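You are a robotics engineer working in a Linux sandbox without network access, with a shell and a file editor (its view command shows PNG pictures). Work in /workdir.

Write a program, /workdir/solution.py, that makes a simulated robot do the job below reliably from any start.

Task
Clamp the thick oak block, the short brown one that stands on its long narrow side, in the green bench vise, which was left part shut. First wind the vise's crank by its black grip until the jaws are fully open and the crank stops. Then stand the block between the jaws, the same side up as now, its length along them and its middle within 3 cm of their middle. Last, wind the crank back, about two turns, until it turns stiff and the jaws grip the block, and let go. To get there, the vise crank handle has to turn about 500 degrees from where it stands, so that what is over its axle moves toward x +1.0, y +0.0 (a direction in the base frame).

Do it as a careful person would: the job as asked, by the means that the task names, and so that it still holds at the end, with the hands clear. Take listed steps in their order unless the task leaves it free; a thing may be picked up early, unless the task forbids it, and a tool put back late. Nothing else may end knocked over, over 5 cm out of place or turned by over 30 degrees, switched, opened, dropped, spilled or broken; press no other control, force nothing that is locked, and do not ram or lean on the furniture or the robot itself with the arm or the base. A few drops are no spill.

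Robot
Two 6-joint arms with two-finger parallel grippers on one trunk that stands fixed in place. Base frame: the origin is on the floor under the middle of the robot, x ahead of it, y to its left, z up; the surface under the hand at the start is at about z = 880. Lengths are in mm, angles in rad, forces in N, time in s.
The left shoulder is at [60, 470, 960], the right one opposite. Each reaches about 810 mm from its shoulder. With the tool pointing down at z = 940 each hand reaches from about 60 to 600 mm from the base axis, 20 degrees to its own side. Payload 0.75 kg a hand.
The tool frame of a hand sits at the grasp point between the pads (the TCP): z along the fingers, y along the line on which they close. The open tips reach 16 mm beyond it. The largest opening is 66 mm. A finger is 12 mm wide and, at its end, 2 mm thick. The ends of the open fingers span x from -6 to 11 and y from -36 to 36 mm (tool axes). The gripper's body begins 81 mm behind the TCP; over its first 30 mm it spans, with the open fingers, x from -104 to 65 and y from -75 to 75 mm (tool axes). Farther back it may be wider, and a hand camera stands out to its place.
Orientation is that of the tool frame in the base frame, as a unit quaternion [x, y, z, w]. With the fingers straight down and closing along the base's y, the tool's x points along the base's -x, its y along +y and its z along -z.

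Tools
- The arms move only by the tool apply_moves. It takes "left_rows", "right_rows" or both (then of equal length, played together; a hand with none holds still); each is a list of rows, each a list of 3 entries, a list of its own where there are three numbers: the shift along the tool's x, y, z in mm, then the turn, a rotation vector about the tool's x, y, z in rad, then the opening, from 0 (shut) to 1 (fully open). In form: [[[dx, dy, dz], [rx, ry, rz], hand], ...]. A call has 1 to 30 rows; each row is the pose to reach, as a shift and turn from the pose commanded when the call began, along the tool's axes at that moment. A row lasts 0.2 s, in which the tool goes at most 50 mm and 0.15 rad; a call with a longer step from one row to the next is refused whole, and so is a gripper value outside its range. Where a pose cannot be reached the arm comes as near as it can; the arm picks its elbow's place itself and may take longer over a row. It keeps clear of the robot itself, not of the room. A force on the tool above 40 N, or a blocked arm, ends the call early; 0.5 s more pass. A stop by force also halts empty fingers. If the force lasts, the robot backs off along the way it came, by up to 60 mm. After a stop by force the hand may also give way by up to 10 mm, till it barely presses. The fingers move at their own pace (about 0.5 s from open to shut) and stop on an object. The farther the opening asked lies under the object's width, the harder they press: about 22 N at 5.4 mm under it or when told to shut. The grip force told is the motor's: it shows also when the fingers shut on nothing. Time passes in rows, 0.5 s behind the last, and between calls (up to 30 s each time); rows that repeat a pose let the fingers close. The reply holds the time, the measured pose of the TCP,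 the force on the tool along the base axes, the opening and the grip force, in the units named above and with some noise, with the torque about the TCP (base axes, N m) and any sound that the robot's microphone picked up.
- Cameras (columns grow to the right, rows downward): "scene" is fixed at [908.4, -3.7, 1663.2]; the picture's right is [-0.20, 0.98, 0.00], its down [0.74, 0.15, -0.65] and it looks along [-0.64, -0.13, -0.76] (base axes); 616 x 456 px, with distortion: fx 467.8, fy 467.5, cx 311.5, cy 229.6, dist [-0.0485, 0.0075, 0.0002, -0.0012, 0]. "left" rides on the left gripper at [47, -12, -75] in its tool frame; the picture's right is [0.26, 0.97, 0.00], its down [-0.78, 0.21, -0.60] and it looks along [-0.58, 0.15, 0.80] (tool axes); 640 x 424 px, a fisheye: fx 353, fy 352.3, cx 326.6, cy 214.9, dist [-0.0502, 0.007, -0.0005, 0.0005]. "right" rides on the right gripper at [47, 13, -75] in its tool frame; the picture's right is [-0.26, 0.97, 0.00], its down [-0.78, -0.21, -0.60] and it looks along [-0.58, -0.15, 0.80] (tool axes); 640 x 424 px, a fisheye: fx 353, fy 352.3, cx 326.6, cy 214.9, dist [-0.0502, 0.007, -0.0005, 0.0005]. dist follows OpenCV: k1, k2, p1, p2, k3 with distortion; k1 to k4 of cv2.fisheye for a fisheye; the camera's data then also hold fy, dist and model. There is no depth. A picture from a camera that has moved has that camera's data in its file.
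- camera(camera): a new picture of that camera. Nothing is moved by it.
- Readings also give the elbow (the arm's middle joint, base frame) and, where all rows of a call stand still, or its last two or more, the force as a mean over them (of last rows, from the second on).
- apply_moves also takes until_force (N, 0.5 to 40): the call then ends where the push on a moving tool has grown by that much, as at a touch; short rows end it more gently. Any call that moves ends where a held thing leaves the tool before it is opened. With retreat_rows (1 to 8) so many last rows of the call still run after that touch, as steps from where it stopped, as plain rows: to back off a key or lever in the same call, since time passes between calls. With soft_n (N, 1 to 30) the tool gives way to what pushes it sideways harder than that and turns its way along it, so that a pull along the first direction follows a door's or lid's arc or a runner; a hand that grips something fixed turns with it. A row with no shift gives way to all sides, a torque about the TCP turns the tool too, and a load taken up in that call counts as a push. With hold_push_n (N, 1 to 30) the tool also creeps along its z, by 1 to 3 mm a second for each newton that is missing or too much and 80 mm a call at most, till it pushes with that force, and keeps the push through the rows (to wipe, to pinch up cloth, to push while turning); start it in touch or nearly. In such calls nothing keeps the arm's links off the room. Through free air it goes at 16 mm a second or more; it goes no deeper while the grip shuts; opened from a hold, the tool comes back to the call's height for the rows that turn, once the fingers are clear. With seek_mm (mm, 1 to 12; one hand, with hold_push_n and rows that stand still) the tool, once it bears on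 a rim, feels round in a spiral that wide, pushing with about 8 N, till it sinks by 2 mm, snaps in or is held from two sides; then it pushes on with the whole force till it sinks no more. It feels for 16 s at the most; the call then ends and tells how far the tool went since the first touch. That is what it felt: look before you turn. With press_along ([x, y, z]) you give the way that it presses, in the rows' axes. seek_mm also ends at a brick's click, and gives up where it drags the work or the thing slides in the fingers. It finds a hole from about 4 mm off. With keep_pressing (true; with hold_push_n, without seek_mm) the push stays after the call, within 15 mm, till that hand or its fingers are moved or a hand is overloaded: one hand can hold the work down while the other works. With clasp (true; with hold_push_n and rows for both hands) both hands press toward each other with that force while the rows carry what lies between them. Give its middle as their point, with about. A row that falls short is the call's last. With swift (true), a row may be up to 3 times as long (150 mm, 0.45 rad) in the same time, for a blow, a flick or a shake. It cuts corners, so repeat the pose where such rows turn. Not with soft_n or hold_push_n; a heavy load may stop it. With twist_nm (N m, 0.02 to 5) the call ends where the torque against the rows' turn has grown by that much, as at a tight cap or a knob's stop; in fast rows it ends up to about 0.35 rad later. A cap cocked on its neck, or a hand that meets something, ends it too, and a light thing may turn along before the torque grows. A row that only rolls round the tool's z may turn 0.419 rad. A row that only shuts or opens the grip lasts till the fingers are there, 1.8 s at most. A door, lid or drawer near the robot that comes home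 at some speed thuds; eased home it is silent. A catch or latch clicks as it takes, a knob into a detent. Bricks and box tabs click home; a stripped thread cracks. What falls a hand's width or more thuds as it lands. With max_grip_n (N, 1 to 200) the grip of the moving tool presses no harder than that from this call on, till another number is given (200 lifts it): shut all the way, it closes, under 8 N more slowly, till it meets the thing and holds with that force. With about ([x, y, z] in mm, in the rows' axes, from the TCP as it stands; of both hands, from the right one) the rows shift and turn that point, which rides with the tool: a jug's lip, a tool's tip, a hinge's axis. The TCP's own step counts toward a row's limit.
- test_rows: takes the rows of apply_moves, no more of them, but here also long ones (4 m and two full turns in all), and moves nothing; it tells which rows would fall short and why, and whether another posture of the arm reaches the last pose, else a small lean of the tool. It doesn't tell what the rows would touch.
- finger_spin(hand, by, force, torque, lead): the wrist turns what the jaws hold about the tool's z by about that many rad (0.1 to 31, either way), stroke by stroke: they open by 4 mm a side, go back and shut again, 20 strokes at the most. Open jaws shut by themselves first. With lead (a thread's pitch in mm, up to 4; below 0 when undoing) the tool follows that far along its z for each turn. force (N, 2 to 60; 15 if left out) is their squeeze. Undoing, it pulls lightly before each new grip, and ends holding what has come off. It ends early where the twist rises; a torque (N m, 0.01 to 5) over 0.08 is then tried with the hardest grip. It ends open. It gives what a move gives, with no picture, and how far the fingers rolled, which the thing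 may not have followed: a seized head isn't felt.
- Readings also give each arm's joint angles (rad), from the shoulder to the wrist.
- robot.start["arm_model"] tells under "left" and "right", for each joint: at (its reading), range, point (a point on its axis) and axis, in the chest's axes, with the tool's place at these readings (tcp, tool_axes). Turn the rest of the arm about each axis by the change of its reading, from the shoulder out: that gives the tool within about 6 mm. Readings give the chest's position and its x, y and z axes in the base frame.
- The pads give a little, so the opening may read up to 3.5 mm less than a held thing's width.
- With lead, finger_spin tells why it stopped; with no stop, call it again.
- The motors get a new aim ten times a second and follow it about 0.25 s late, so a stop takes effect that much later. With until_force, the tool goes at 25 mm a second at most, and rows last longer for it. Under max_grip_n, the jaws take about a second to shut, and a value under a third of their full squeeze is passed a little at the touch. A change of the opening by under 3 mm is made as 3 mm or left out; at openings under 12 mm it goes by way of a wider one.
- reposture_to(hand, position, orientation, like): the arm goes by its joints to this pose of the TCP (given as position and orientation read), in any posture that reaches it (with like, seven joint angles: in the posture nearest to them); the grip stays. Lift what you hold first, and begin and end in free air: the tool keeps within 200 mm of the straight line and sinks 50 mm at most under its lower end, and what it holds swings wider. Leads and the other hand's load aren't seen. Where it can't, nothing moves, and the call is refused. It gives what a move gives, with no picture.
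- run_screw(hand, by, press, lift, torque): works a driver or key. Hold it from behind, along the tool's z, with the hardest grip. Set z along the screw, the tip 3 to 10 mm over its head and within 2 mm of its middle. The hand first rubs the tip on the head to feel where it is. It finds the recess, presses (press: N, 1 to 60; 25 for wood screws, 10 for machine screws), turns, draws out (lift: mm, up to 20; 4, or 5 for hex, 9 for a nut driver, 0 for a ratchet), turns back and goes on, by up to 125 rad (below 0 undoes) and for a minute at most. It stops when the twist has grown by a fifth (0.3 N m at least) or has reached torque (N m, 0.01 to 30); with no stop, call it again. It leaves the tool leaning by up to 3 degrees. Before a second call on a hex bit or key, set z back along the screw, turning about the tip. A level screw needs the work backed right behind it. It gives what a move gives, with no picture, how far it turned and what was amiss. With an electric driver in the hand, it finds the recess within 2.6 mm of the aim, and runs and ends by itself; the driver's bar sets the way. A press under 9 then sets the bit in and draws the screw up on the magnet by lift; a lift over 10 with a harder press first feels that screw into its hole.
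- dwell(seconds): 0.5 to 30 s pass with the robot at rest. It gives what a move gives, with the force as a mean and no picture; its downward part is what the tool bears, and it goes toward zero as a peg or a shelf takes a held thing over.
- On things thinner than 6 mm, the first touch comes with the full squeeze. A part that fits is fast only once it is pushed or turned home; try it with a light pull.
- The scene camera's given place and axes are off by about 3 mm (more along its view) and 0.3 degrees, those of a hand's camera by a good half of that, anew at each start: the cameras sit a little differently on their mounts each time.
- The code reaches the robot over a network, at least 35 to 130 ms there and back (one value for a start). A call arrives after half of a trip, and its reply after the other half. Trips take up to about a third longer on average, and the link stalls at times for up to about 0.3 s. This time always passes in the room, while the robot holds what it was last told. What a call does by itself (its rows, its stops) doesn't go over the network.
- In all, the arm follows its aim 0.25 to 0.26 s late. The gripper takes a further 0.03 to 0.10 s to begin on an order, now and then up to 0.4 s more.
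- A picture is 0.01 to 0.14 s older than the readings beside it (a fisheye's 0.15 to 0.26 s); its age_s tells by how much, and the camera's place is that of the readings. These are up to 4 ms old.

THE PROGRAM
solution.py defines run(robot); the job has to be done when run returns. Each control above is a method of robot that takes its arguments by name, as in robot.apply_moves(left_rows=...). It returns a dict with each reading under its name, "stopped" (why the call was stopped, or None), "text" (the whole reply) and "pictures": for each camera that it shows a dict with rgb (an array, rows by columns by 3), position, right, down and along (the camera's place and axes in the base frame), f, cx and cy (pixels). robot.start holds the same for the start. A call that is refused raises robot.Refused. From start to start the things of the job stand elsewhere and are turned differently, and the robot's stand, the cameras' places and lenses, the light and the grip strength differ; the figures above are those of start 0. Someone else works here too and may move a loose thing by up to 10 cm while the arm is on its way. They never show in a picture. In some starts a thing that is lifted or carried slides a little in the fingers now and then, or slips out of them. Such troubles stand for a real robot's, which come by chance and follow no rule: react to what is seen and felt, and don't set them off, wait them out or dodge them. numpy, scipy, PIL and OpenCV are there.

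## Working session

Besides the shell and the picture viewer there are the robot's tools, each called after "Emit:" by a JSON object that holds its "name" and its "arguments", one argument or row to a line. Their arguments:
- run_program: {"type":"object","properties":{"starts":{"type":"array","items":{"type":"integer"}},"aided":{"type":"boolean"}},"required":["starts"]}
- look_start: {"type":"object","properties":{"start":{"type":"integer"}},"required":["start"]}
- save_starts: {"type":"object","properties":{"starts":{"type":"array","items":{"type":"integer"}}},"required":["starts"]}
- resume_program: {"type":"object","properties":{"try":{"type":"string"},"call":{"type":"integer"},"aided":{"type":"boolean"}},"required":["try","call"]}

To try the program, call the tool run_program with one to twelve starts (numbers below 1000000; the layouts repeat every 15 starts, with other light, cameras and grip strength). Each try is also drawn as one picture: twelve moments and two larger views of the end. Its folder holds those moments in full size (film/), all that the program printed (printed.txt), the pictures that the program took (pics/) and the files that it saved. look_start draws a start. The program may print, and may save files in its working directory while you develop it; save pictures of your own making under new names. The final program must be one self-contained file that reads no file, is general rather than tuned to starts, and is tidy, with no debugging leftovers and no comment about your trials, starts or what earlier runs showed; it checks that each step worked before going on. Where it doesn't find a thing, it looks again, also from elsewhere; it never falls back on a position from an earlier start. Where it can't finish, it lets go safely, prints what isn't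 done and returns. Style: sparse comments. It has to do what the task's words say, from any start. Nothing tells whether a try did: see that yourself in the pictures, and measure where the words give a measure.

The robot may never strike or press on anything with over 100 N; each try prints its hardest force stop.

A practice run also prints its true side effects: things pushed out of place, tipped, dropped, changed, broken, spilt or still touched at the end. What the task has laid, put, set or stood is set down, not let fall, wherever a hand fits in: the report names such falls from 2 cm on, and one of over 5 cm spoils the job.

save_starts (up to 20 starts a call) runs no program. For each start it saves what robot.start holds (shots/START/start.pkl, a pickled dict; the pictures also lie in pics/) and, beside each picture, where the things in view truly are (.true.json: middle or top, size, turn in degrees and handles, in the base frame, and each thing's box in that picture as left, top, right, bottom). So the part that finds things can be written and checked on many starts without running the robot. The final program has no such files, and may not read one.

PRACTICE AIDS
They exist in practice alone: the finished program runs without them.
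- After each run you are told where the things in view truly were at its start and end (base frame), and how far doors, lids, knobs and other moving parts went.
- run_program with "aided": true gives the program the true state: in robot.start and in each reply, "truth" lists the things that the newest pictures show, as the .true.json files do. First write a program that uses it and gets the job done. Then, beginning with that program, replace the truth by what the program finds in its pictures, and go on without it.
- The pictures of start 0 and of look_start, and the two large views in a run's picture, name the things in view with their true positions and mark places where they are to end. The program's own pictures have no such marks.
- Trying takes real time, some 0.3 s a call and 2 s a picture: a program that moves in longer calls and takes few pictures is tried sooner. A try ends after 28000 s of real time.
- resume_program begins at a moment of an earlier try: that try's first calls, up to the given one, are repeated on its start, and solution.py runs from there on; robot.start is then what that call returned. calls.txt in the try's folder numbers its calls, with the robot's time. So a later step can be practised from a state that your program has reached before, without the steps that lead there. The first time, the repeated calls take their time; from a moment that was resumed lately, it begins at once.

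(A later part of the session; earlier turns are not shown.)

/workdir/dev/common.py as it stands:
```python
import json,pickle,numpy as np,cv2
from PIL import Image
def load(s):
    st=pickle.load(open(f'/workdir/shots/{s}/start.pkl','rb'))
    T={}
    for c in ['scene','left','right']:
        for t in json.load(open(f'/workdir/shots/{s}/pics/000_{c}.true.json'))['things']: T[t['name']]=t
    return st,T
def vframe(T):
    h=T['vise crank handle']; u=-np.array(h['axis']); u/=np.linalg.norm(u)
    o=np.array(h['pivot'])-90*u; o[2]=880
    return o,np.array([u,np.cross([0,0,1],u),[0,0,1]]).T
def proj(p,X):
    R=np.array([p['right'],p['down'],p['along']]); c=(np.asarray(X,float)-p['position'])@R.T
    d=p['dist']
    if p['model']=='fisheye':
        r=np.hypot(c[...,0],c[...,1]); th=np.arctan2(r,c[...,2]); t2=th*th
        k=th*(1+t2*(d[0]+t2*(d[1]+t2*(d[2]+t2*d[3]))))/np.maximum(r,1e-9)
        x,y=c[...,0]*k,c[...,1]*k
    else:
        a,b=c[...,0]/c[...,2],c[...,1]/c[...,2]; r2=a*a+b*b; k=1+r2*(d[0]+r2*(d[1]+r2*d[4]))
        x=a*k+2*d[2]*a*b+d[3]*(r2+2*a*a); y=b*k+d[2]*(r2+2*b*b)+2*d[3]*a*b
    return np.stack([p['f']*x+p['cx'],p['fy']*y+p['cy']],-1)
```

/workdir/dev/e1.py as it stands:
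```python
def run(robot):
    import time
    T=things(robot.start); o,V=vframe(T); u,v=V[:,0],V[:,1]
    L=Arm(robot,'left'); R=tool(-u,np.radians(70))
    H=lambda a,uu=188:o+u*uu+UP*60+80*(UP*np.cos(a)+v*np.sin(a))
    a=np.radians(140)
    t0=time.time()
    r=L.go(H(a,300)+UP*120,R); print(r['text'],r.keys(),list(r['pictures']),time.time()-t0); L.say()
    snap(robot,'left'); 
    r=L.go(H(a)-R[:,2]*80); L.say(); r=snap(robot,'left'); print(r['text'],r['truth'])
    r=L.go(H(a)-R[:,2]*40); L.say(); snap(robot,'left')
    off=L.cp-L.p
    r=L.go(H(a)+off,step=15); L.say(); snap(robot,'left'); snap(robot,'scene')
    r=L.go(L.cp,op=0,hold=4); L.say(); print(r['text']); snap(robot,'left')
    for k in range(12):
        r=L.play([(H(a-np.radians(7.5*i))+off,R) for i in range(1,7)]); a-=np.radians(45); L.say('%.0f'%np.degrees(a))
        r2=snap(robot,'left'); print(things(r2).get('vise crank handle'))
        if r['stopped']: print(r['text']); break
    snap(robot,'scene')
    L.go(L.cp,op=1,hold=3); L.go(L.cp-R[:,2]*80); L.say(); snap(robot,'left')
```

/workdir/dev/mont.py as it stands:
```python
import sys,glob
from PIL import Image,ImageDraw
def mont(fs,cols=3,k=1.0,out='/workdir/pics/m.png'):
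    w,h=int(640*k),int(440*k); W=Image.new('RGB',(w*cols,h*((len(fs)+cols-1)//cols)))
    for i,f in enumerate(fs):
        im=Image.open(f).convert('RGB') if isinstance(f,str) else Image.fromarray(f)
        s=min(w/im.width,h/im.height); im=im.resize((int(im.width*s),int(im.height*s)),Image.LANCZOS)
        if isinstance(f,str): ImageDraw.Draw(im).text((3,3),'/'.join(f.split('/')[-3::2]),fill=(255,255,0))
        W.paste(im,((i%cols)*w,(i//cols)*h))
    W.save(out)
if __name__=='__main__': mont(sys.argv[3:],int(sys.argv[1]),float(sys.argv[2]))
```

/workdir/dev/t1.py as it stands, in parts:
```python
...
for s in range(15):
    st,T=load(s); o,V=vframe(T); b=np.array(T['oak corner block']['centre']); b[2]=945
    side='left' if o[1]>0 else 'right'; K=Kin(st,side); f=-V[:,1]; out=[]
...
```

View /workdir/pics/m.png

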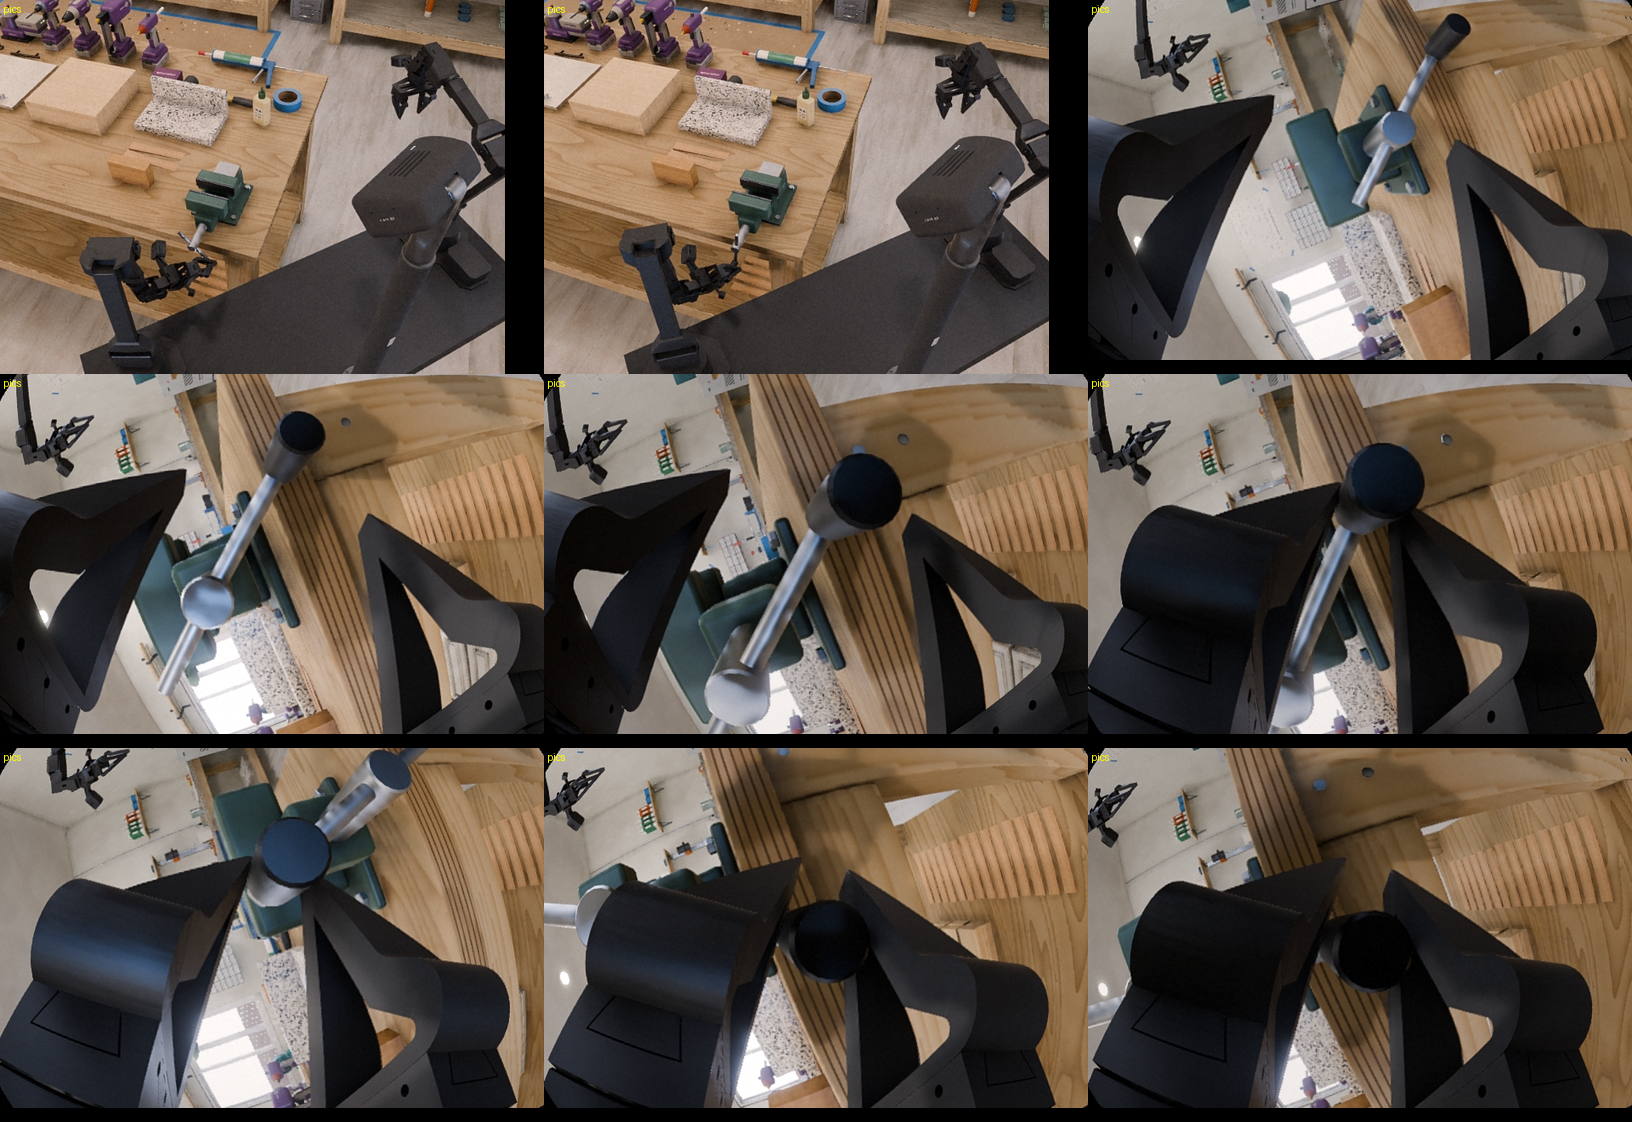

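```bash
cd /workdir/dev; cat > col.py <<'E'
from common import *
rows=[]
for s in (0,1,3,8,11,14,4):
    st,T=load(s); p=st['pictures']['scene']
    c=proj(p,(np.array(T['oak corner block']['centre'])*0.6+0.4*np.array(T['vise sliding jaw']['centre']))).astype(int)
    im=cv2.copyMakeBorder(p['rgb'],120,120,120,120,0)[c[1]+120-100:c[1]+120+100,c[0]+120-125:c[0]+120+125]
    f=np.log(cv2.GaussianBlur(im.astype(np.float32),(0,0),0.8)+8)
    g=lambda a,lo,hi:np.repeat(np.clip((a-lo)/(hi-lo)*255,0,255).astype(np.uint8)[...,None],3,2)
    rows.append(np.vstack([im,g(f[...,0]-f[...,1],0.05,0.45),g(f[...,1]-f[...,2],0.1,0.9),g(f[...,1]-f[...,0],-0.2,0.5)]))
Image.fromarray(np.hstack(rows)).save('../pics/m.png')
E
python3 col.py
```

```text
(no output)
```

View /workdir/pics/m.png

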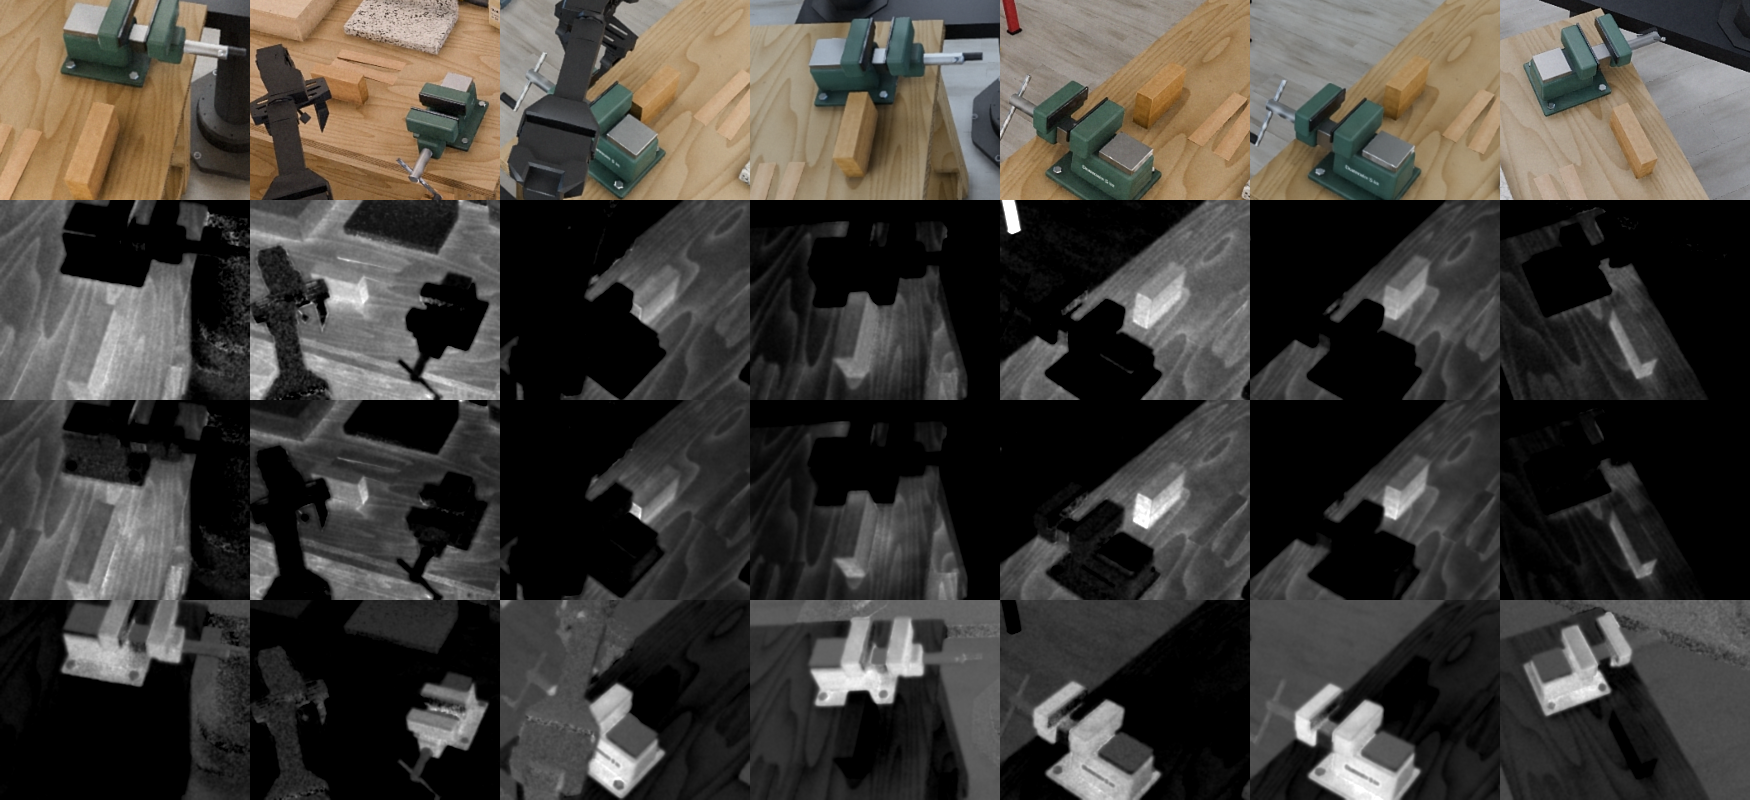

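```bash
cd /workdir/dev; cat > t3.py <<'E'
from common import *
from kin import *
np.set_printoptions(precision=2,suppress=True,linewidth=200)
M={}
for s in range(20):
    st,T=load(s)
    for c in ('left','right'):
        p=st['pictures'][c]; R=Rot.from_quat(st[c+'_orientation']).as_matrix()
        if s%4==0: print(s,c,R.T@(p['position']-st[c+'_position']),R.T@p['along'],p['f'],p['cx'],p['cy'],p['dist'],p['rgb'].shape)
        M.setdefault(c,[]).append(p['rgb'].max(2))
Image.fromarray(np.hstack([np.percentile(M[c],60,axis=0).astype(np.uint8) for c in M])).save('../pics/m.png')
E
python3 t3.py
```

```text
0 left [ 47.72 -12.6  -74.87] [-0.58  0.15  0.8 ] 353.0 326.6 214.9 [-0.05  0.01 -0.    0.  ] (424, 640, 3)
0 right [ 47.37  12.39 -74.91] [-0.58 -0.15  0.8 ] 353.0 326.6 214.9 [-0.05  0.01 -0.    0.  ] (424, 640, 3)
4 left [ 47.8  -12.3  -74.92] [-0.58  0.15  0.8 ] 353.0 326.6 214.9 [-0.05  0.01 -0.    0.  ] (424, 640, 3)
4 right [ 46.95  12.31 -74.93] [-0.58 -0.15  0.8 ] 353.0 326.6 214.9 [-0.05  0.01 -0.    0.  ] (424, 640, 3)
8 left [ 47.45 -12.65 -74.74] [-0.58  0.15  0.8 ] 353.0 326.6 214.9 [-0.05  0.01 -0.    0.  ] (424, 640, 3)
8 right [ 46.93  12.24 -75.09] [-0.58 -0.15  0.8 ] 353.0 326.6 214.9 [-0.05  0.01 -0.    0.  ] (424, 640, 3)
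12 left [ 47.63 -12.29 -75.07] [-0.58  0.15  0.8 ] 353.0 326.6 214.9 [-0.05  0.01 -0.    0.  ] (424, 640, 3)
12 right [ 47.5   12.5  -75.22] [-0.58 -0.15  0.8 ] 353.0 326.6 214.9 [-0.05  0.01 -0.    0.  ] (424, 640, 3)
16 left [ 46.57 -12.49 -74.81] [-0.58  0.15  0.8 ] 353.0 326.6 214.9 [-0.05  0.01 -0.    0.  ] (424, 640, 3)
16 right [ 46.73  12.89 -75.12] [-0.58 -0.15  0.8 ] 353.0 326.6 214.9 [-0.05  0.01 -0.    0.  ] (424, 640, 3)
```

View /workdir/pics/m.png

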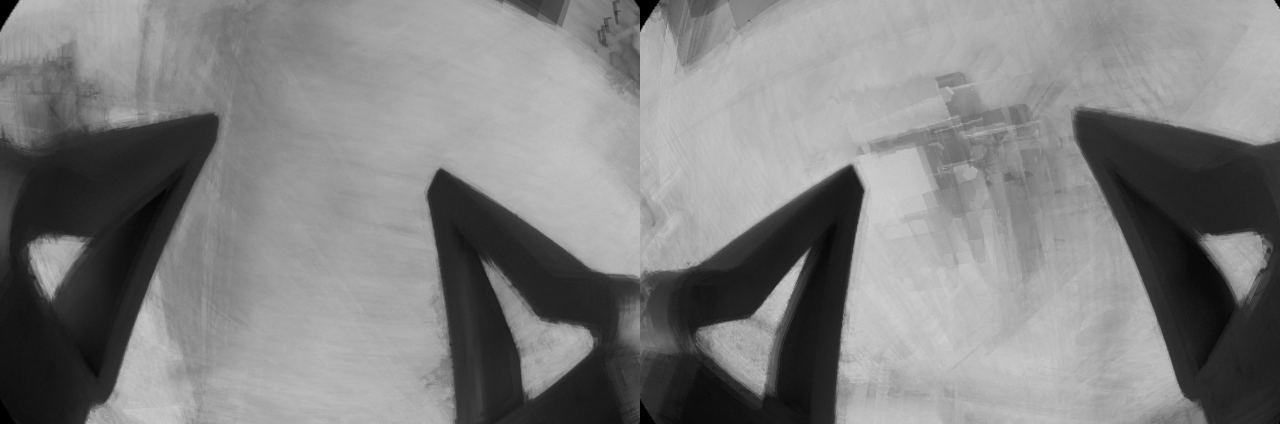

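```bash
cd /workdir/dev; cat > p0_head.py <<'E'
"""Open the bench vise by its crank, stand the oak block between the jaws and clamp it."""
from collections import namedtuple

import cv2
import numpy as np
from scipy.spatial.transform import Rotation

BENCH = 880.0
EYE = np.eye(3)
UP = EYE[2]
rad = np.radians


def rot(v):
    return cv2.Rodrigues(np.asarray(v, float))[0]


def rotvec(m):
    return Rotation.from_matrix(m).as_rotvec()


def norm(v):
    return np.linalg.norm(v, axis=-1)


def unit(v):
    return v / np.maximum(norm(v), 1e-9)[..., None]


class Pose:
    def __init__(self, p, R=EYE):
        self.p, self.R = np.array(p, float), np.array(R, float)

    def __call__(self, x):
        return np.asarray(x, float) @ self.R.T + self.p

    def __mul__(self, other):
        return Pose(self(other.p), self.R @ other.R)

    def inv(self):
        return Pose(-self.p @ self.R, self.R.T)

    def shifted(self, d):
        return Pose(self.p + d, self.R)

    def gap(self, other):
        return norm(self.p - other.p), norm(rotvec(self.R.T @ other.R))

    @property
    def yaw(self):
        return np.arctan2(self.R[1, 0] - self.R[0, 1], self.R[0, 0] + self.R[1, 1])


def upright(x, y, z, yaw):
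    return Pose([x, y, z], rot(UP * yaw))


E
cat > p1_shape.py <<'E'
# ---------------------------------------------------------------- shapes

OTHER, GREEN, BLACK, OAK = range(4)
Box = namedtuple("Box", "lo hi r kind link", defaults=(0,))
Rod = namedtuple("Rod", "a b r kind link", defaults=(0,))

# Vise frame: on the bench under the middle of the open jaws, x toward the crank, z up.
# The crank's angle counts from the open stop, where the grip stands over the axle.
LEAD = 6.0 / (2 * np.pi)
AXLE_Z, CRANK_R, GRIP_X, GRIP_R = 60.0, 80.0, 193.3, 10.0
SLIDE_Z, JAW_Z = 80.0, 135.0
BLOCK = np.array([140.0, 38.0, 85.0])

DIMS = dict(
    base=(-158, 7, 72, 0, 14, 4), body=(-153, -28, 40, 14, 95, 6), anvil=(-148, -78, 35, 95, 107, 0),
    jaw0=(-72, -31, 62, 85, 135, 5), plate0=(-31, -25, 62, 100, 136, 0), slide=(-30, 35, 20, 40, 80, 0),
    plate1=(25, 31, 62, 100, 136, 0), jaw1=(31, 67, 62, 85, 135, 5), nose=(35, 85, 30, 30, 95, 6),
    rods=(165, 13, 158, 5, 60, 85, 170, 215, 10))


def slab(x0, x1, half, z0, z1, r, kind, link=0, dx=0.0):
    return Box(np.array([x0 + dx, -half, z0], float), np.array([x1 + dx, half, z1], float), r, kind, link)


def crank_point(angle, x=GRIP_X, r=CRANK_R):
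    return np.array([x - LEAD * angle, r * np.sin(angle), AXLE_Z + r * np.cos(angle)])


def vise_shape(angle):
    dx = -LEAD * angle
    D = DIMS
    end, rs, xb, rb, l0, l1, g0, g1, rg = D['rods']
    return [
        slab(*D['base'], GREEN), slab(*D['body'], GREEN), slab(*D['anvil'], OTHER),
        slab(*D['jaw0'], GREEN), slab(*D['plate0'], OTHER), slab(*D['slide'], OTHER),
        slab(*D['plate1'], OTHER, 1, dx), slab(*D['jaw1'], GREEN, 1, dx), slab(*D['nose'], GREEN, 1, dx),
        Rod(crank_point(angle, D['nose'][1] - 2, 0), crank_point(angle, end, 0), rs, OTHER, 1),
        Rod(crank_point(angle, xb, -l0), crank_point(angle, xb, l1), rb, OTHER, 2),
        Rod(crank_point(angle, g0), crank_point(angle, g1), rg, BLACK, 2),
    ]


def block_shape(_=0.0):
    return [Box(-BLOCK / 2, BLOCK / 2, 0, OAK)]


def cast(parts, eye, rays):
    """Distance at which each ray enters each part (inf where it misses)."""
    out = np.full((len(parts), len(rays)), np.inf)
    rays = np.where(np.abs(rays) < 1e-9, 1e-9, rays)
    for i, part in enumerate(parts):
        if isinstance(part, Box):
            t0, t1 = (part.lo + 0.2 * part.r - eye) / rays, (part.hi - 0.2 * part.r - eye) / rays
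            near, far = np.minimum(t0, t1).max(1), np.maximum(t0, t1).min(1)
        else:
            axis, o = unit(part.b - part.a), eye - part.a
            along = rays @ axis + 1e-12
            d, e = rays - np.outer(along, axis), o - (o @ axis) * axis
            a, b = (d * d).sum(1) + 1e-12, d @ e
            disc = b * b - a * (e @ e - part.r ** 2)
            root = np.sqrt(np.maximum(disc, 0))
            t0, t1 = -(o @ axis) / along, (norm(part.b - part.a) - o @ axis) / along
            near = np.maximum((-b - root) / a, np.minimum(t0, t1))
            far = np.where(disc > 0, np.minimum((-b + root) / a, np.maximum(t0, t1)), -np.inf)
        hit = (near < far) & (far > 0)
        out[i, hit] = near[hit]
    return out


def contours(part, eye, pitch):
    """Yields points, tangents and outward normals of a part's edges, and whether they bound it."""
    def run(a, b):
        n = int(np.clip(norm(b - a) / (pitch * norm((a + b) / 2 - eye)), 2, 40))
        return a + np.outer((np.arange(n) + 0.5) / n, b - a), np.tile(unit(b - a), (n, 1))

    if isinstance(part, Rod):
        P, T = run(part.a, part.b)
        axis, side = T[0], unit(np.cross(T[0], part.a - eye))
        if norm(np.cross(axis, part.a - eye)) > 1.5 * part.r:
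            for s in (side, -side):
                yield P + part.r * s, T, np.tile(s, (len(P), 1)), True
        for centre, face in ((part.a, -axis), (part.b, axis)):
            n = int(np.clip(6.3 * part.r / (pitch * norm(centre - eye)), 6, 48))
            w = np.arange(n)[:, None] * 2 * np.pi / n
            N = np.cos(w) * side + np.sin(w) * np.cross(axis, side)
            P = centre + part.r * N
            away = (((eye - P) * N).sum(1) < 0) == ((eye - centre) @ face > 0)
            yield P[away], np.cross(axis, N)[away], unit(N + face)[away], True
        return
    lo, hi = part.lo + part.r, part.hi - part.r
    for k in range(3):
        i, j = (k + 1) % 3, (k + 2) % 3
        for si, sj in ((-1, -1), (-1, 1), (1, -1), (1, 1)):
            a = lo.copy()
            a[i], a[j] = (hi if si > 0 else lo)[i], (hi if sj > 0 else lo)[j]
            faces = int((eye - a)[i] * si > part.r) + int((eye - a)[j] * sj > part.r)
            if faces == 1 or (faces == 2 and part.r == 0):
                P, T = run(a, a + EYE[k] * (hi - lo)[k])
                n = unit(np.cross(EYE[k], a - eye))
                n *= np.sign(n[i] * si + n[j] * sj) or 1
                yield P + part.r * n, T, np.tile(n, (len(P), 1)), faces == 1


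Outline = namedtuple("Outline", "P T N kind link part")


def outline(parts, pose, view, blockers=(), spacing=5.0):
    """The edge points of a shape that a camera sees, in the shape's frame."""
    eye = pose.inv()(view.pose.p)
    found = [(P, T, N, np.full(len(P), i), np.full(len(P), bounds))
             for i, part in enumerate(parts) for P, T, N, bounds in contours(part, eye, spacing / view.f[0])]
    P, T, N, own, bounds = map(np.concatenate, zip(*found))
    reach, index = norm(P - eye), np.arange(len(P))
    rays = unit(P + N * np.maximum(0.6, 1.5 * reach / view.f[0])[:, None] - eye)
    hits, direct = cast(parts, eye, rays), cast(parts, eye, unit(P - N * 0.6 - eye))
    hits[own, index] = direct[own, index] = np.inf
    keep = (direct.min(0) > reach - 1) & (hits.min(0) > reach - 6)
    for shape, place in blockers:
        keep &= cast(shape, place.inv()(view.pose.p), rays @ (place.R.T @ pose.R).T).min(0) > reach
    kinds = np.array([part.kind for part in parts])
    behind = np.where(np.isfinite(hits.min(0)), kinds[hits.argmin(0)], -1)
    keep &= ~((behind == GREEN) & (kinds[own] == GREEN))
    flip = bounds & (behind == GREEN) & (kinds[own] == OTHER)
    kind = np.where(flip, GREEN, np.where(bounds, kinds[own], OTHER))
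    N = np.where(flip[:, None], -N, N)
    link = np.array([part.link for part in parts])[own]
    return Outline(P[keep], T[keep], N[keep], kind[keep], link[keep], own[keep])


E
cat > p2_view.py <<'E'
# ---------------------------------------------------------------- pictures

# Where the open fingers stand in the left hand's picture, as angles from its axis.
FINGERS = ([(-.295, -.3), (-.295, -.2), (-.6, .52), (-.65, .62), (-1, .62), (-1, -.23), (-.76, -.21)],
           [(.32, -.15), (.77, .15), (1, .15), (1, .62), (.35, .62), (.27, -.065)])
BINS = 16


def ramp(x, lo, hi):
    return np.clip((x - lo) / (hi - lo), 0, 1)


def sample(image, xy):
    flat = xy.reshape(len(xy), -1, 2).astype(np.float32)
    return cv2.remap(image, flat, None, cv2.INTER_LINEAR).reshape(xy.shape[:-1] + image.shape[2:])


class View:
    def __init__(self, picture, camera):
        self.camera, self.rgb = camera, picture["rgb"]
        axes = np.array([picture["right"], picture["down"], picture["along"]], float).T
        self.pose = Pose(picture["position"], Rotation.from_matrix(axes).as_matrix())
        self.f = np.array([picture["f"], picture.get("fy", picture["f"])])
        self.c = np.array([picture["cx"], picture["cy"]])
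        self.dist = np.pad(np.array(picture.get("dist", []), float), (0, 5))
        self.fisheye = picture.get("model") == "fisheye"

        image = cv2.GaussianBlur(self.rgb.astype(np.float32), (0, 0), 0.9)
        self.tone = 20 * np.sqrt(image + 12)
        r, g, b = np.moveaxis(np.log(cv2.GaussianBlur(image, (0, 0), 0.8) + 8), 2, 0)
        self.redness = r - g
        green = ramp(g - r, 0.04, 0.16) * ramp(g - b, -0.25, -0.12) * ramp(g - b, 0.45, 0.3)
        black = ramp(image.mean(2), 115, 60)
        wood = ramp(r - g, 0.03, 0.12) * ramp(r - b, 0.12, 0.3) * ramp(r, 3.3, 3.8)
        self.colour = np.dstack([np.ones_like(r), green, black, wood]).astype(np.float32)

        free = np.ones(r.shape, np.uint8)
        if camera != "scene":
            mirror = np.array([1 if camera == "left" else -1, 1])
            for finger in FINGERS:
                cv2.fillPoly(free, [(np.array(finger) * mirror * self.f + self.c).astype(np.int32)], 0)
            rows, cols = np.indices(r.shape)
            free[np.hypot((cols - self.c[0]) / self.f[0], (rows - self.c[1]) / self.f[1]) > 1.02] = 0
        self.free = cv2.erode(free, np.ones((7, 7)), borderValue=0).astype(np.float32)
        self.maps = {}

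    def project(self, X):
        x, y, z = np.moveaxis(self.pose.inv()(X), -1, 0)
        k = self.dist
        if self.fisheye:
            r = np.hypot(x, y) + 1e-9
            t = np.arctan2(r, z)
            s = t * (1 + t * t * (k[0] + t * t * (k[1] + t * t * k[2]))) / r
            return np.stack([x * s, y * s], -1) * self.f + self.c
        z = np.maximum(z, 1.0)
        a, b = x / z, y / z
        q = np.minimum(a * a + b * b, 2.0)
        s = 1 + q * (k[0] + q * (k[1] + q * k[4]))
        return np.stack([a * s + 2 * k[2] * a * b + k[3] * (q + 2 * a * a),
                         b * s + k[2] * (q + 2 * b * b) + 2 * k[3] * a * b], -1) * self.f + self.c

    def lookup(self, image, xy, *lead):
        col = np.clip(xy[..., 0] + 0.5, 0, image.shape[-1] - 1).astype(int)
        row = np.clip(xy[..., 1] + 0.5, 0, image.shape[-2] - 1).astype(int)
        return image[(*lead, row, col)]

    def normals(self, edge, pose):
        xy = self.project(pose(edge.P))
        t = unit(self.project(pose(edge.P + 0.2 * edge.T)) - xy)
        n = np.stack([-t[:, 1], t[:, 0]], -1)
        out = self.project(pose(edge.P + 0.2 * edge.N)) - xy
        return xy, n * np.where((n * out).sum(1) < 0, -1, 1)[:, None]

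    @staticmethod
    def evidence(across, along, inside, outside, kind):
        """How much a colour step looks like the edge of a thing of this kind."""
        step = across / (across + 5.0) * across ** 2 / (across ** 2 + 2 * along ** 2 + 1e-3)
        trust = np.choose(kind, [0.55, 1.0, 1.0, 1.0])
        return step * trust * inside * (1 - np.choose(kind, [0.0, 1.0, 0.4, 0.0]) * outside)

    def edge_maps(self, slack):
        """Edge evidence by kind and direction, spread by slack pixels."""
        if slack not in self.maps:
            gx, gy = (cv2.Sobel(self.tone, -1, *d) / 8 for d in ((1, 0), (0, 1)))
            xx, xy, yy = (cv2.blur((a * b).sum(2), (2, 2)) for a, b in ((gx, gx), (gx, gy), (gy, gy)))
            maps = np.zeros((4, BINS) + xx.shape, np.float32)
            disc = cv2.getStructuringElement(cv2.MORPH_ELLIPSE, (slack + 1, slack + 1))
            for k in range(BINS):
                c, s = float(np.cos(k * 2 * np.pi / BINS)), float(np.sin(k * 2 * np.pi / BINS))
                across = np.maximum(c * c * xx + 2 * c * s * xy + s * s * yy, 0)
                across, along = np.sqrt(across), np.sqrt(np.maximum(xx + yy - across, 0))
                inside, outside = (np.roll(self.colour, (round(d * s), round(d * c)), (0, 1)) for d in (3, -3))
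                for kind in range(4):
                    e = self.evidence(across, along, inside[..., kind], outside[..., kind], kind)
                    e = cv2.GaussianBlur(cv2.dilate(e.astype(np.float32), disc), (0, 0), slack / 2)
                    maps[kind, k] = (e - 0.18) * self.free
            self.maps[slack] = maps
        return self.maps[slack]

    def rough(self, edge, pose, points, slack):
        """Scores of many placings (rows of points) of one outline."""
        n = self.normals(edge, pose)[1]
        bins = np.round(np.arctan2(n[:, 1], n[:, 0]) * BINS / (2 * np.pi)).astype(int) % BINS
        return self.lookup(self.edge_maps(slack), self.project(points), edge.kind, bins).sum(-1)

    def profiles(self, xy, n, kind, span):
        """Edge peaks along each normal: their offsets and their evidence."""
        s = np.arange(-span - 3, span + 4.0)
        line = xy[:, None] + s[:, None] * n[:, None]
        t = np.stack([-n[:, 1], n[:, 0]], -1)[:, None] * 1.5
        left, mid, right = (sample(self.tone, line + d * t) for d in (-1, 0, 1))
        mean = (left + mid + right) / 3
        g = norm(mean[:, 2:] - mean[:, :-2]) / 2
        before, across, after = g[:, 1:-3], g[:, 2:-2], g[:, 3:-1]
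        along = norm(right - left)[:, 3:-3] / 3
        colour = sample(self.colour, line)[np.arange(len(xy)), :, kind]
        e = self.evidence(across, along, colour[:, :-6], colour[:, 6:], kind[:, None])
        e *= (across >= before) & (across > after) & (sample(self.free, line)[:, 3:-3] > 0.9)
        fine = 0.5 * (before - after) / np.minimum(before - 2 * across + after, -1e-6)
        return s[3:-3] + np.clip(fine, -0.5, 0.5), e


# ---------------------------------------------------------------- fitting shapes to pictures

Fit = namedtuple("Fit", "pose angle score match count spread")


def freedoms(pose, shift=(0, 0, 0), tilt=(0, 0, 0), about=None, crank=0.0):
    """Standard deviations (mm, degrees; base axes) as columns of turn, shift and crank angle."""
    arm = np.zeros(3) if about is None else pose.p - about
    cols = [np.r_[0, 0, 0, EYE[i] * s, 0] for i, s in enumerate(shift) if s]
    cols += [np.r_[EYE[i], np.cross(EYE[i], arm), 0] * rad(s) for i, s in enumerate(tilt) if s]
    cols += [np.r_[np.zeros(6), rad(crank)]] if crank else []
    return np.array(cols).T


def varied(pose, angle, step):
    return Pose(pose.p + step[3:6], rot(step[:3]) @ pose.R), angle + step[6]


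def crank_rates(edge):
    swing = np.cross([-1.0, 0, 0], edge.P - UP * AXLE_Z) * (edge.link == 2)[:, None]
    return swing - np.outer(edge.link > 0, EYE[0]) * LEAD


def refine(view, shape, pose0, angle0, S, x, blockers=(), widths=(7, 4, 2.5, 1.5, 1.0)):
    """Draws a shape's outline onto the picture's edges, holding it to its prior (pose0, angle0, S)."""
    x, info = x.copy(), np.eye(len(x))
    for width in widths:
        pose, angle = varied(pose0, angle0, S @ x)
        edge = outline(shape(angle), pose, view, blockers)
        xy, n = view.normals(edge, pose)
        seen = view.lookup(view.free, xy) > 0
        if seen.sum() < 12:
            return Fit(pose, angle, -1.0, 0.0, 0, S)
        edge, xy, n = Outline(*(a[seen] for a in edge)), xy[seen], n[seen]
        offsets, e = view.profiles(xy, n, edge.kind, int(3 * width + 2))
        X = pose(edge.P)
        G = np.stack([((view.project(X + 0.1 * d) - xy) * n).sum(1) * 10 for d in EYE], 1)
        J = np.column_stack([np.cross(X - pose.p, G), G, (crank_rates(edge) @ pose.R.T * G).sum(1)]) @ S
        dx = np.zeros_like(x)
        for _ in range(5):
            w = e ** 2 * np.exp(-0.5 * ((offsets - (J @ dx)[:, None]) / width) ** 2)
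            total = w.sum(1)
            aim = (w * offsets).sum(1) / (total + 1e-9)
            weight = total / (total + 0.08) * 0.3 / width ** 2
            info = np.eye(len(x)) + J.T @ (J * weight[:, None])
            dx = np.linalg.solve(info, J.T @ (weight * aim) - x)
        x += dx
    match = (e * np.exp(-0.5 * ((offsets - (J @ dx)[:, None]) / 1.3) ** 2)).max(1)
    spread = S @ np.linalg.cholesky(np.linalg.inv(info))
    return Fit(*varied(pose0, angle0, S @ x), (match - 0.12).sum() - 0.5 * x @ x, match.mean(), len(match), spread)


def search(view, shape, pose, angle, S, blockers=(), draws=4000, keep=5):
    """Best fit of a shape near a guess: random placings are scored, the best ones refined."""
    edge = outline(shape(angle), pose, view, blockers, spacing=9.0)
    if len(edge.P) < 6:
        return Fit(pose, angle, -1.0, 0.0, 0, S)
    rng = np.random.default_rng(0)
    rates = crank_rates(edge)

    def scores(xs, slack):
        steps = xs @ S.T
        local = edge.P + steps[:, 6, None, None] * rates
        turns = Rotation.from_rotvec(steps[:, :3]).as_matrix() @ pose.R
        points = local @ turns.transpose(0, 2, 1) + (pose.p + steps[:, 3:6])[:, None]
        return view.rough(edge, pose, points, slack) - 0.25 * (xs * xs).sum(1)

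    slack = 4 if view.camera == "scene" else 8
    xs = rng.normal(size=(draws, S.shape[1]))
    xs = xs[np.argsort(-scores(xs, slack))[:24]]
    for scale in (0.35, 0.2, 0.12):
        tries = xs[:, None] + scale * rng.normal(size=(len(xs), 50, len(xs[0]))) * (np.arange(50) > 0)[:, None]
        got = scores(tries.reshape(-1, len(xs[0])), slack).reshape(len(xs), 50)
        xs, best = tries[np.arange(len(xs)), got.argmax(1)], got.max(1)
    starts, marks = [np.zeros(S.shape[1])], []
    for x in xs[np.argsort(-best)]:
        mark = view.project(varied(pose, angle, S @ x)[0](edge.P))
        if len(marks) < keep and all(norm(mark - m).mean() > slack for m in marks):
            marks.append(mark)
            starts.append(x)
    return max((refine(view, shape, pose, angle, S, x, blockers) for x in starts), key=lambda fit: fit.score)


E
cat > dv.py <<'E'
import json,pickle,glob,sys,os,time
from PIL import Image
for f in sorted(glob.glob('/workdir/dev/p[0-9]_*.py')): exec(compile(open(f).read(),f,'exec'))
from common import load
from mont import mont
np.set_printoptions(precision=1,suppress=True,linewidth=200)
def tv(T):
    h=T['vise crank handle']; u=-np.array(h['axis']); u/=np.linalg.norm(u); a=rad(h['now'])
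    o=np.array(h['pivot'])-(90+8.333-LEAD*a)*u
    return upright(o[0],o[1],880,np.arctan2(u[1],u[0])),a
def tb(T):
    b=T['oak corner block']; return upright(b['centre'][0],b['centre'][1],b['centre'][2]+.5,rad(b['yaw']))
def draw(view,items,k=2,crop=True):
    im=cv2.resize(view.rgb,None,fx=k,fy=k,interpolation=cv2.INTER_CUBIC); A=[]
    for parts,pose,*bl in items:
        e=outline(parts,pose,view,bl[0] if bl else ()); xy=view.project(pose(e.P)); A.append(xy)
        for p,kd in zip(xy,e.kind):
            if np.abs(p).max()<2000: cv2.circle(im,tuple(((p+.5)*k-.5).round().astype(int)),1 if k<3 else 2,[(0,255,255),(255,0,0),(255,255,0),(0,0,255)][kd],-1)
    if crop:
        A=np.vstack(A); lo=np.clip(A.min(0)-15,0,None)*k; hi=np.clip(A.max(0)+15,20,2000)*k
        im=im[int(lo[1]):int(hi[1]),int(lo[0]):int(hi[0])]
    return im
E
cat > t4.py <<'E'
from dv import *
ims=[]
for s,c in [(16,'scene'),(12,'scene'),(1,'scene'),(0,'right'),(8,'right'),(19,'left')]:
    st,T=load(s); V,a=tv(T); v=View(st['pictures'][c],c); t=time.time()
    S=freedoms(V,(4,4,4),(.3,.3,.3),v.pose.p,2) if c=='scene' else freedoms(V,(6,6,6),(3,3,3),v.pose.p+UP*100,2)
    f=search(v,vise_shape,V,a,S); print(s,c,f.pose.p-V.p,np.degrees(rotvec(f.pose.R@V.R.T)),np.degrees(f.angle),f[2:5],time.time()-t)
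    ims.append(draw(v,[(vise_shape(f.angle),f.pose)],4 if c=='scene' else 2))
mont(ims,3,0.95)
E
python3 t4.py
```

```text
16 scene [-9.2  2.2  1.4] [ 0.2  0.4 -0. ] 500.58993894547535 (np.float64(83.96544157601112), np.float64(0.4170388117007113), 288) 0.5092475414276123
12 scene [-1.5  9.4  1.3] [ 0.3  0.1 -0.1] 499.7741559997695 (np.float64(53.106492238081564), np.float64(0.3253522794335779), 265) 0.3652303218841553
1 scene [-4.1  5.2 -6.9] [0.2 0.2 0. ] 500.74602906761015 (np.float64(36.30324989094325), np.float64(0.29573551903911816), 211) 0.346407413482666
0 right [ 2.6 18.  -9.1] [1.4 1.4 2.4] 499.2020034396923 (np.float64(128.16176938973072), np.float64(0.3500830851120538), 570) 0.6825051307678223
8 right [ 1.1 -0.7 -6.5] [-1.   0.7 -0. ] 499.5030523204316 (np.float64(98.02045052430339), np.float64(0.3284239043767353), 480) 0.601851224899292
19 left [ -5.2  14.8 -12.3] [0.7 2.6 4.4] 499.22612192002794 (np.float64(29.777491179264), np.float64(0.29137126533548213), 184) 0.48107433319091797
```

View /workdir/pics/m.png

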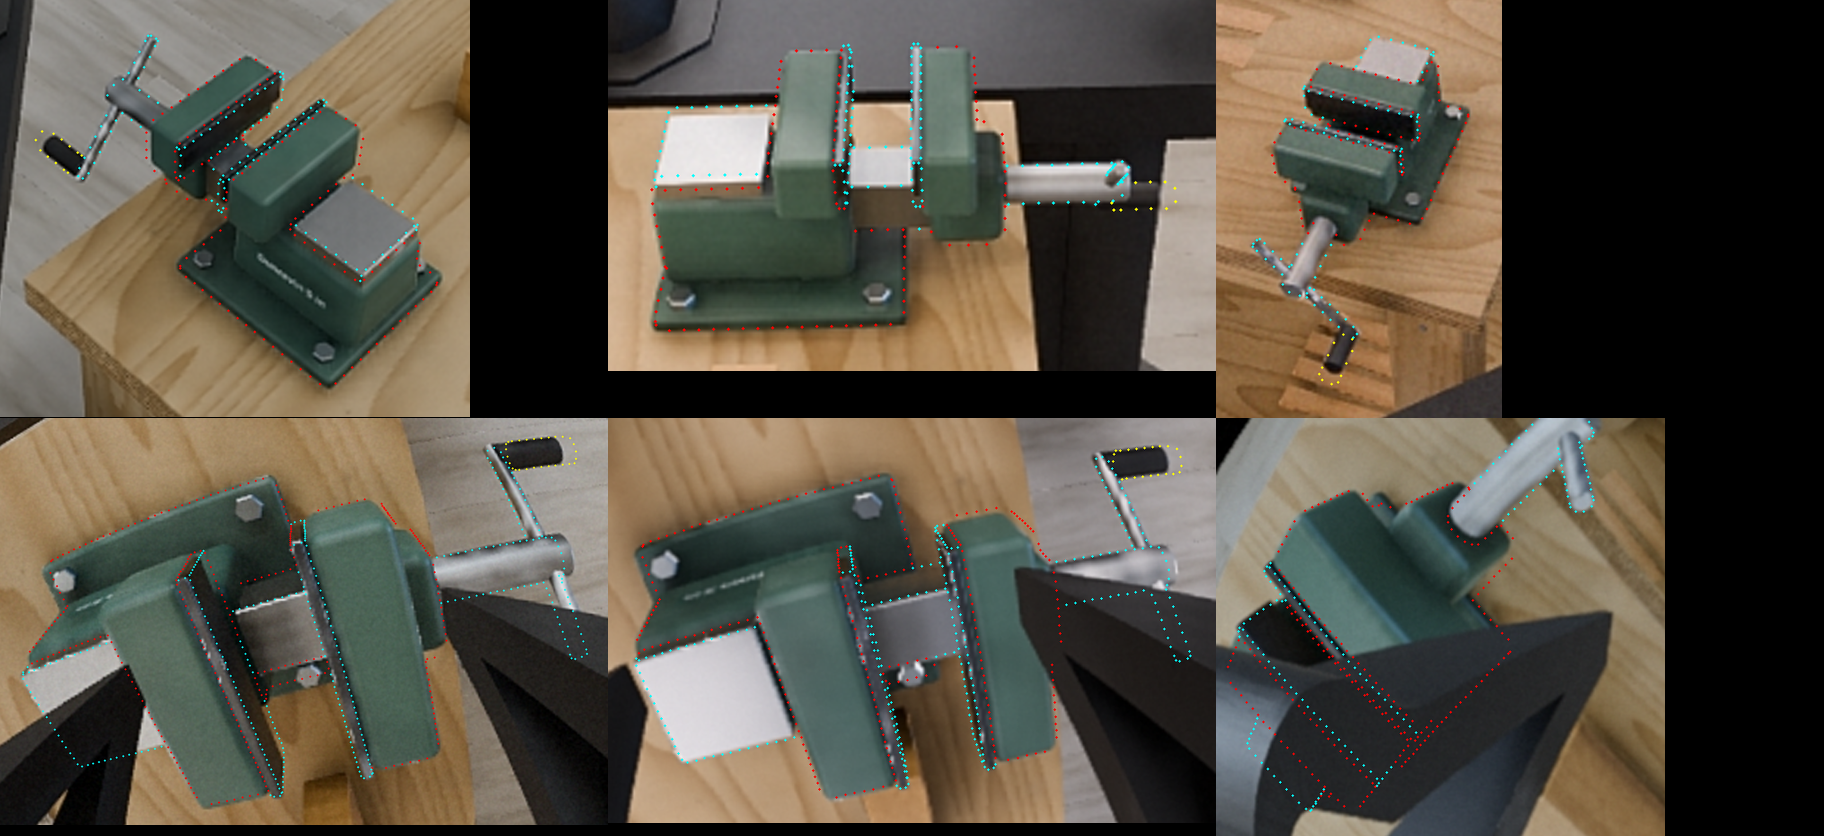

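```bash
cd /workdir/dev; sed -i 's/(90+8.333-LEAD\*a)/(90-LEAD*a)/' dv.py; sed -i 's/60.0, 80.0, 193.3, 10.0/60.0, 80.0, 185.0, 10.0/; s/rods=(165, 13, 158, 5, 60, 85, 170, 215, 10)/rods=(165, 13, 158, 5, 60, 85, 162, 205, 10)/; s/nose=(35, 85, 30, 30, 95, 6)/nose=(35, 85, 27, 32, 90, 6)/' p1_shape.py
cat > cal.py <<'E'
from dv import *
data=[]
def add(pic,c,V,a,name):
    v=View(pic,c)
    S=freedoms(V,(2.5,2.5,2.5),(.25,.25,.25),v.pose.p,0.3) if c=='scene' else freedoms(V,(7,7,7),(3,3,3),v.pose.p,0.3)
    f=search(v,vise_shape,V,a,S); v.maps={}
    if f.count>120 and f.match>0.24: data.append([v,V,a,S,np.linalg.lstsq(S,np.r_[rotvec(f.pose.R@V.R.T),f.pose.p-V.p,f.angle-a],rcond=None)[0],name])
for s in range(20):
    st,T=load(s); V,a=tv(T)
    for c in ('scene','left','right'): add(st['pictures'][c],c,V,a,(s,c))
for f in sorted(glob.glob('../runs/00[23]*/c*_left.pkl')):
    r=pickle.load(open(f,'rb')); T={t['name']:t for t in r['truth']}
    if r['left_width']>60 and 'vise crank handle' in T: add(r['pictures']['left'],'left',*tv(T),f)
print(len(data))
keys=[(k,i) for k in DIMS for i in range(len(DIMS[k]))]
for k in DIMS: DIMS[k]=np.array(DIMS[k],float)
keys=[(k,i) for k,i in keys if not (k!='rods' and i==5 and DIMS[k][5]==0)]
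def dP(edge,A,B):
    out=np.zeros_like(edge.P)
    for i,(a,b) in enumerate(zip(A,B)):
        m=edge.part==i; P=edge.P[m]
        if not m.any(): continue
        if isinstance(a,Box):
            q=np.clip(P,a.lo+a.r,a.hi-a.r); t=(q-a.lo-a.r)/(a.hi-a.lo-2*a.r)
            out[m]=b.lo+b.r+t*(b.hi-b.lo-2*b.r)+unit(P-q)*b.r*(a.r>0)-P
        else:
            t=((P-a.a)@(a.b-a.a)/norm(a.b-a.a)**2)[:,None]; q=a.a+t*(a.b-a.a)
            out[m]=b.a+t*(b.b-b.a)+unit(P-q)*b.r-P
    return out
for it,width in enumerate([5,5,4,4,3,3,2.5,2,2,1.5,1.5,1.2,1,1]):
    H=np.eye(len(keys))/4; g=np.zeros(len(keys)); tot=[]; back=[]
    for d in data:
        v,V,a,S,x,_=d; pose,ang=varied(V,a,S@x); A=vise_shape(ang)
        edge=outline(A,pose,v); xy,n=v.normals(edge,pose); seen=v.lookup(v.free,xy)>0
        edge,xy,n=Outline(*(q[seen] for q in edge)),xy[seen],n[seen]
        wd=width*(0.6 if v.camera=='scene' else 1) if width>1.6 else width
        off,e=v.profiles(xy,n,edge.kind,int(3*wd+2)); X=pose(edge.P)
        G=np.stack([((v.project(X+0.1*dd)-xy)*n).sum(1)*10 for dd in EYE],1)
        J=np.column_stack([np.cross(X-pose.p,G),G,(crank_rates(edge)@pose.R.T*G).sum(1)])@S
        K=[]
        for k,i in keys:
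            DIMS[k][i]+=.1; K.append((dP(edge,A,vise_shape(ang))@pose.R.T*G).sum(1)*10); DIMS[k][i]-=.1
        K=np.array(K).T
        w=e**2*np.exp(-.5*(off/wd)**2); total=w.sum(1); aim=(w*off).sum(1)/(total+1e-9); W=total/(total+.08)*.3/wd**2
        I=np.linalg.inv(np.eye(len(x))+J.T@(J*W[:,None])); C=J.T@(K*W[:,None]); b=J.T@(W*aim)-x
        H+=K.T@(K*W[:,None])-C.T@I@C; g+=K.T@(W*aim)-C.T@I@b; back.append((I,C,b))
        tot.append((e*np.exp(-.5*(off/1.3)**2)).max(1).mean())
    dd=np.linalg.solve(H,g)
    for (k,i),q in zip(keys,dd): DIMS[k][i]+=q
    for d,(I,C,b) in zip(data,back): d[4]=d[4]+I@(b-C@dd)
    print(it,np.mean(tot).round(3),end='; ')
print(); sd=np.sqrt(np.diag(np.linalg.inv(H)))
for k in DIMS: print(k,DIMS[k],np.array([s for (kk,i),s in zip(keys,sd) if kk==k]))
pickle.dump(DIMS,open('dims.pkl','wb'))
E_=np.array([V.R.T@(S@x)[3:6] for v,V,a,S,x,_ in data if v.camera=='scene']); print(E_.mean(0),E_.std(0))
ims=[]
for v,V,a,S,x,nm in data:
    if nm in [(16,'scene'),(0,'right'),(8,'right')] or (isinstance(nm,str) and ('003_start1/c00' in nm)):
        pose,ang=varied(V,a,S@x); ims.append(draw(v,[(vise_shape(ang),pose)],4 if v.camera=='scene' else 2))
mont(ims[:6],3,0.95)
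E
python3 cal.py
```

```text
Traceback (most recent call last):
  File "/workdir/dev/cal.py", line 13, in <module>
    if r['left_width']>60 and 'vise crank handle' in T: add(r['pictures']['left'],'left',*tv(T),f)
       ~^^^^^^^^^^^^^^
KeyError: 'left_width'
```

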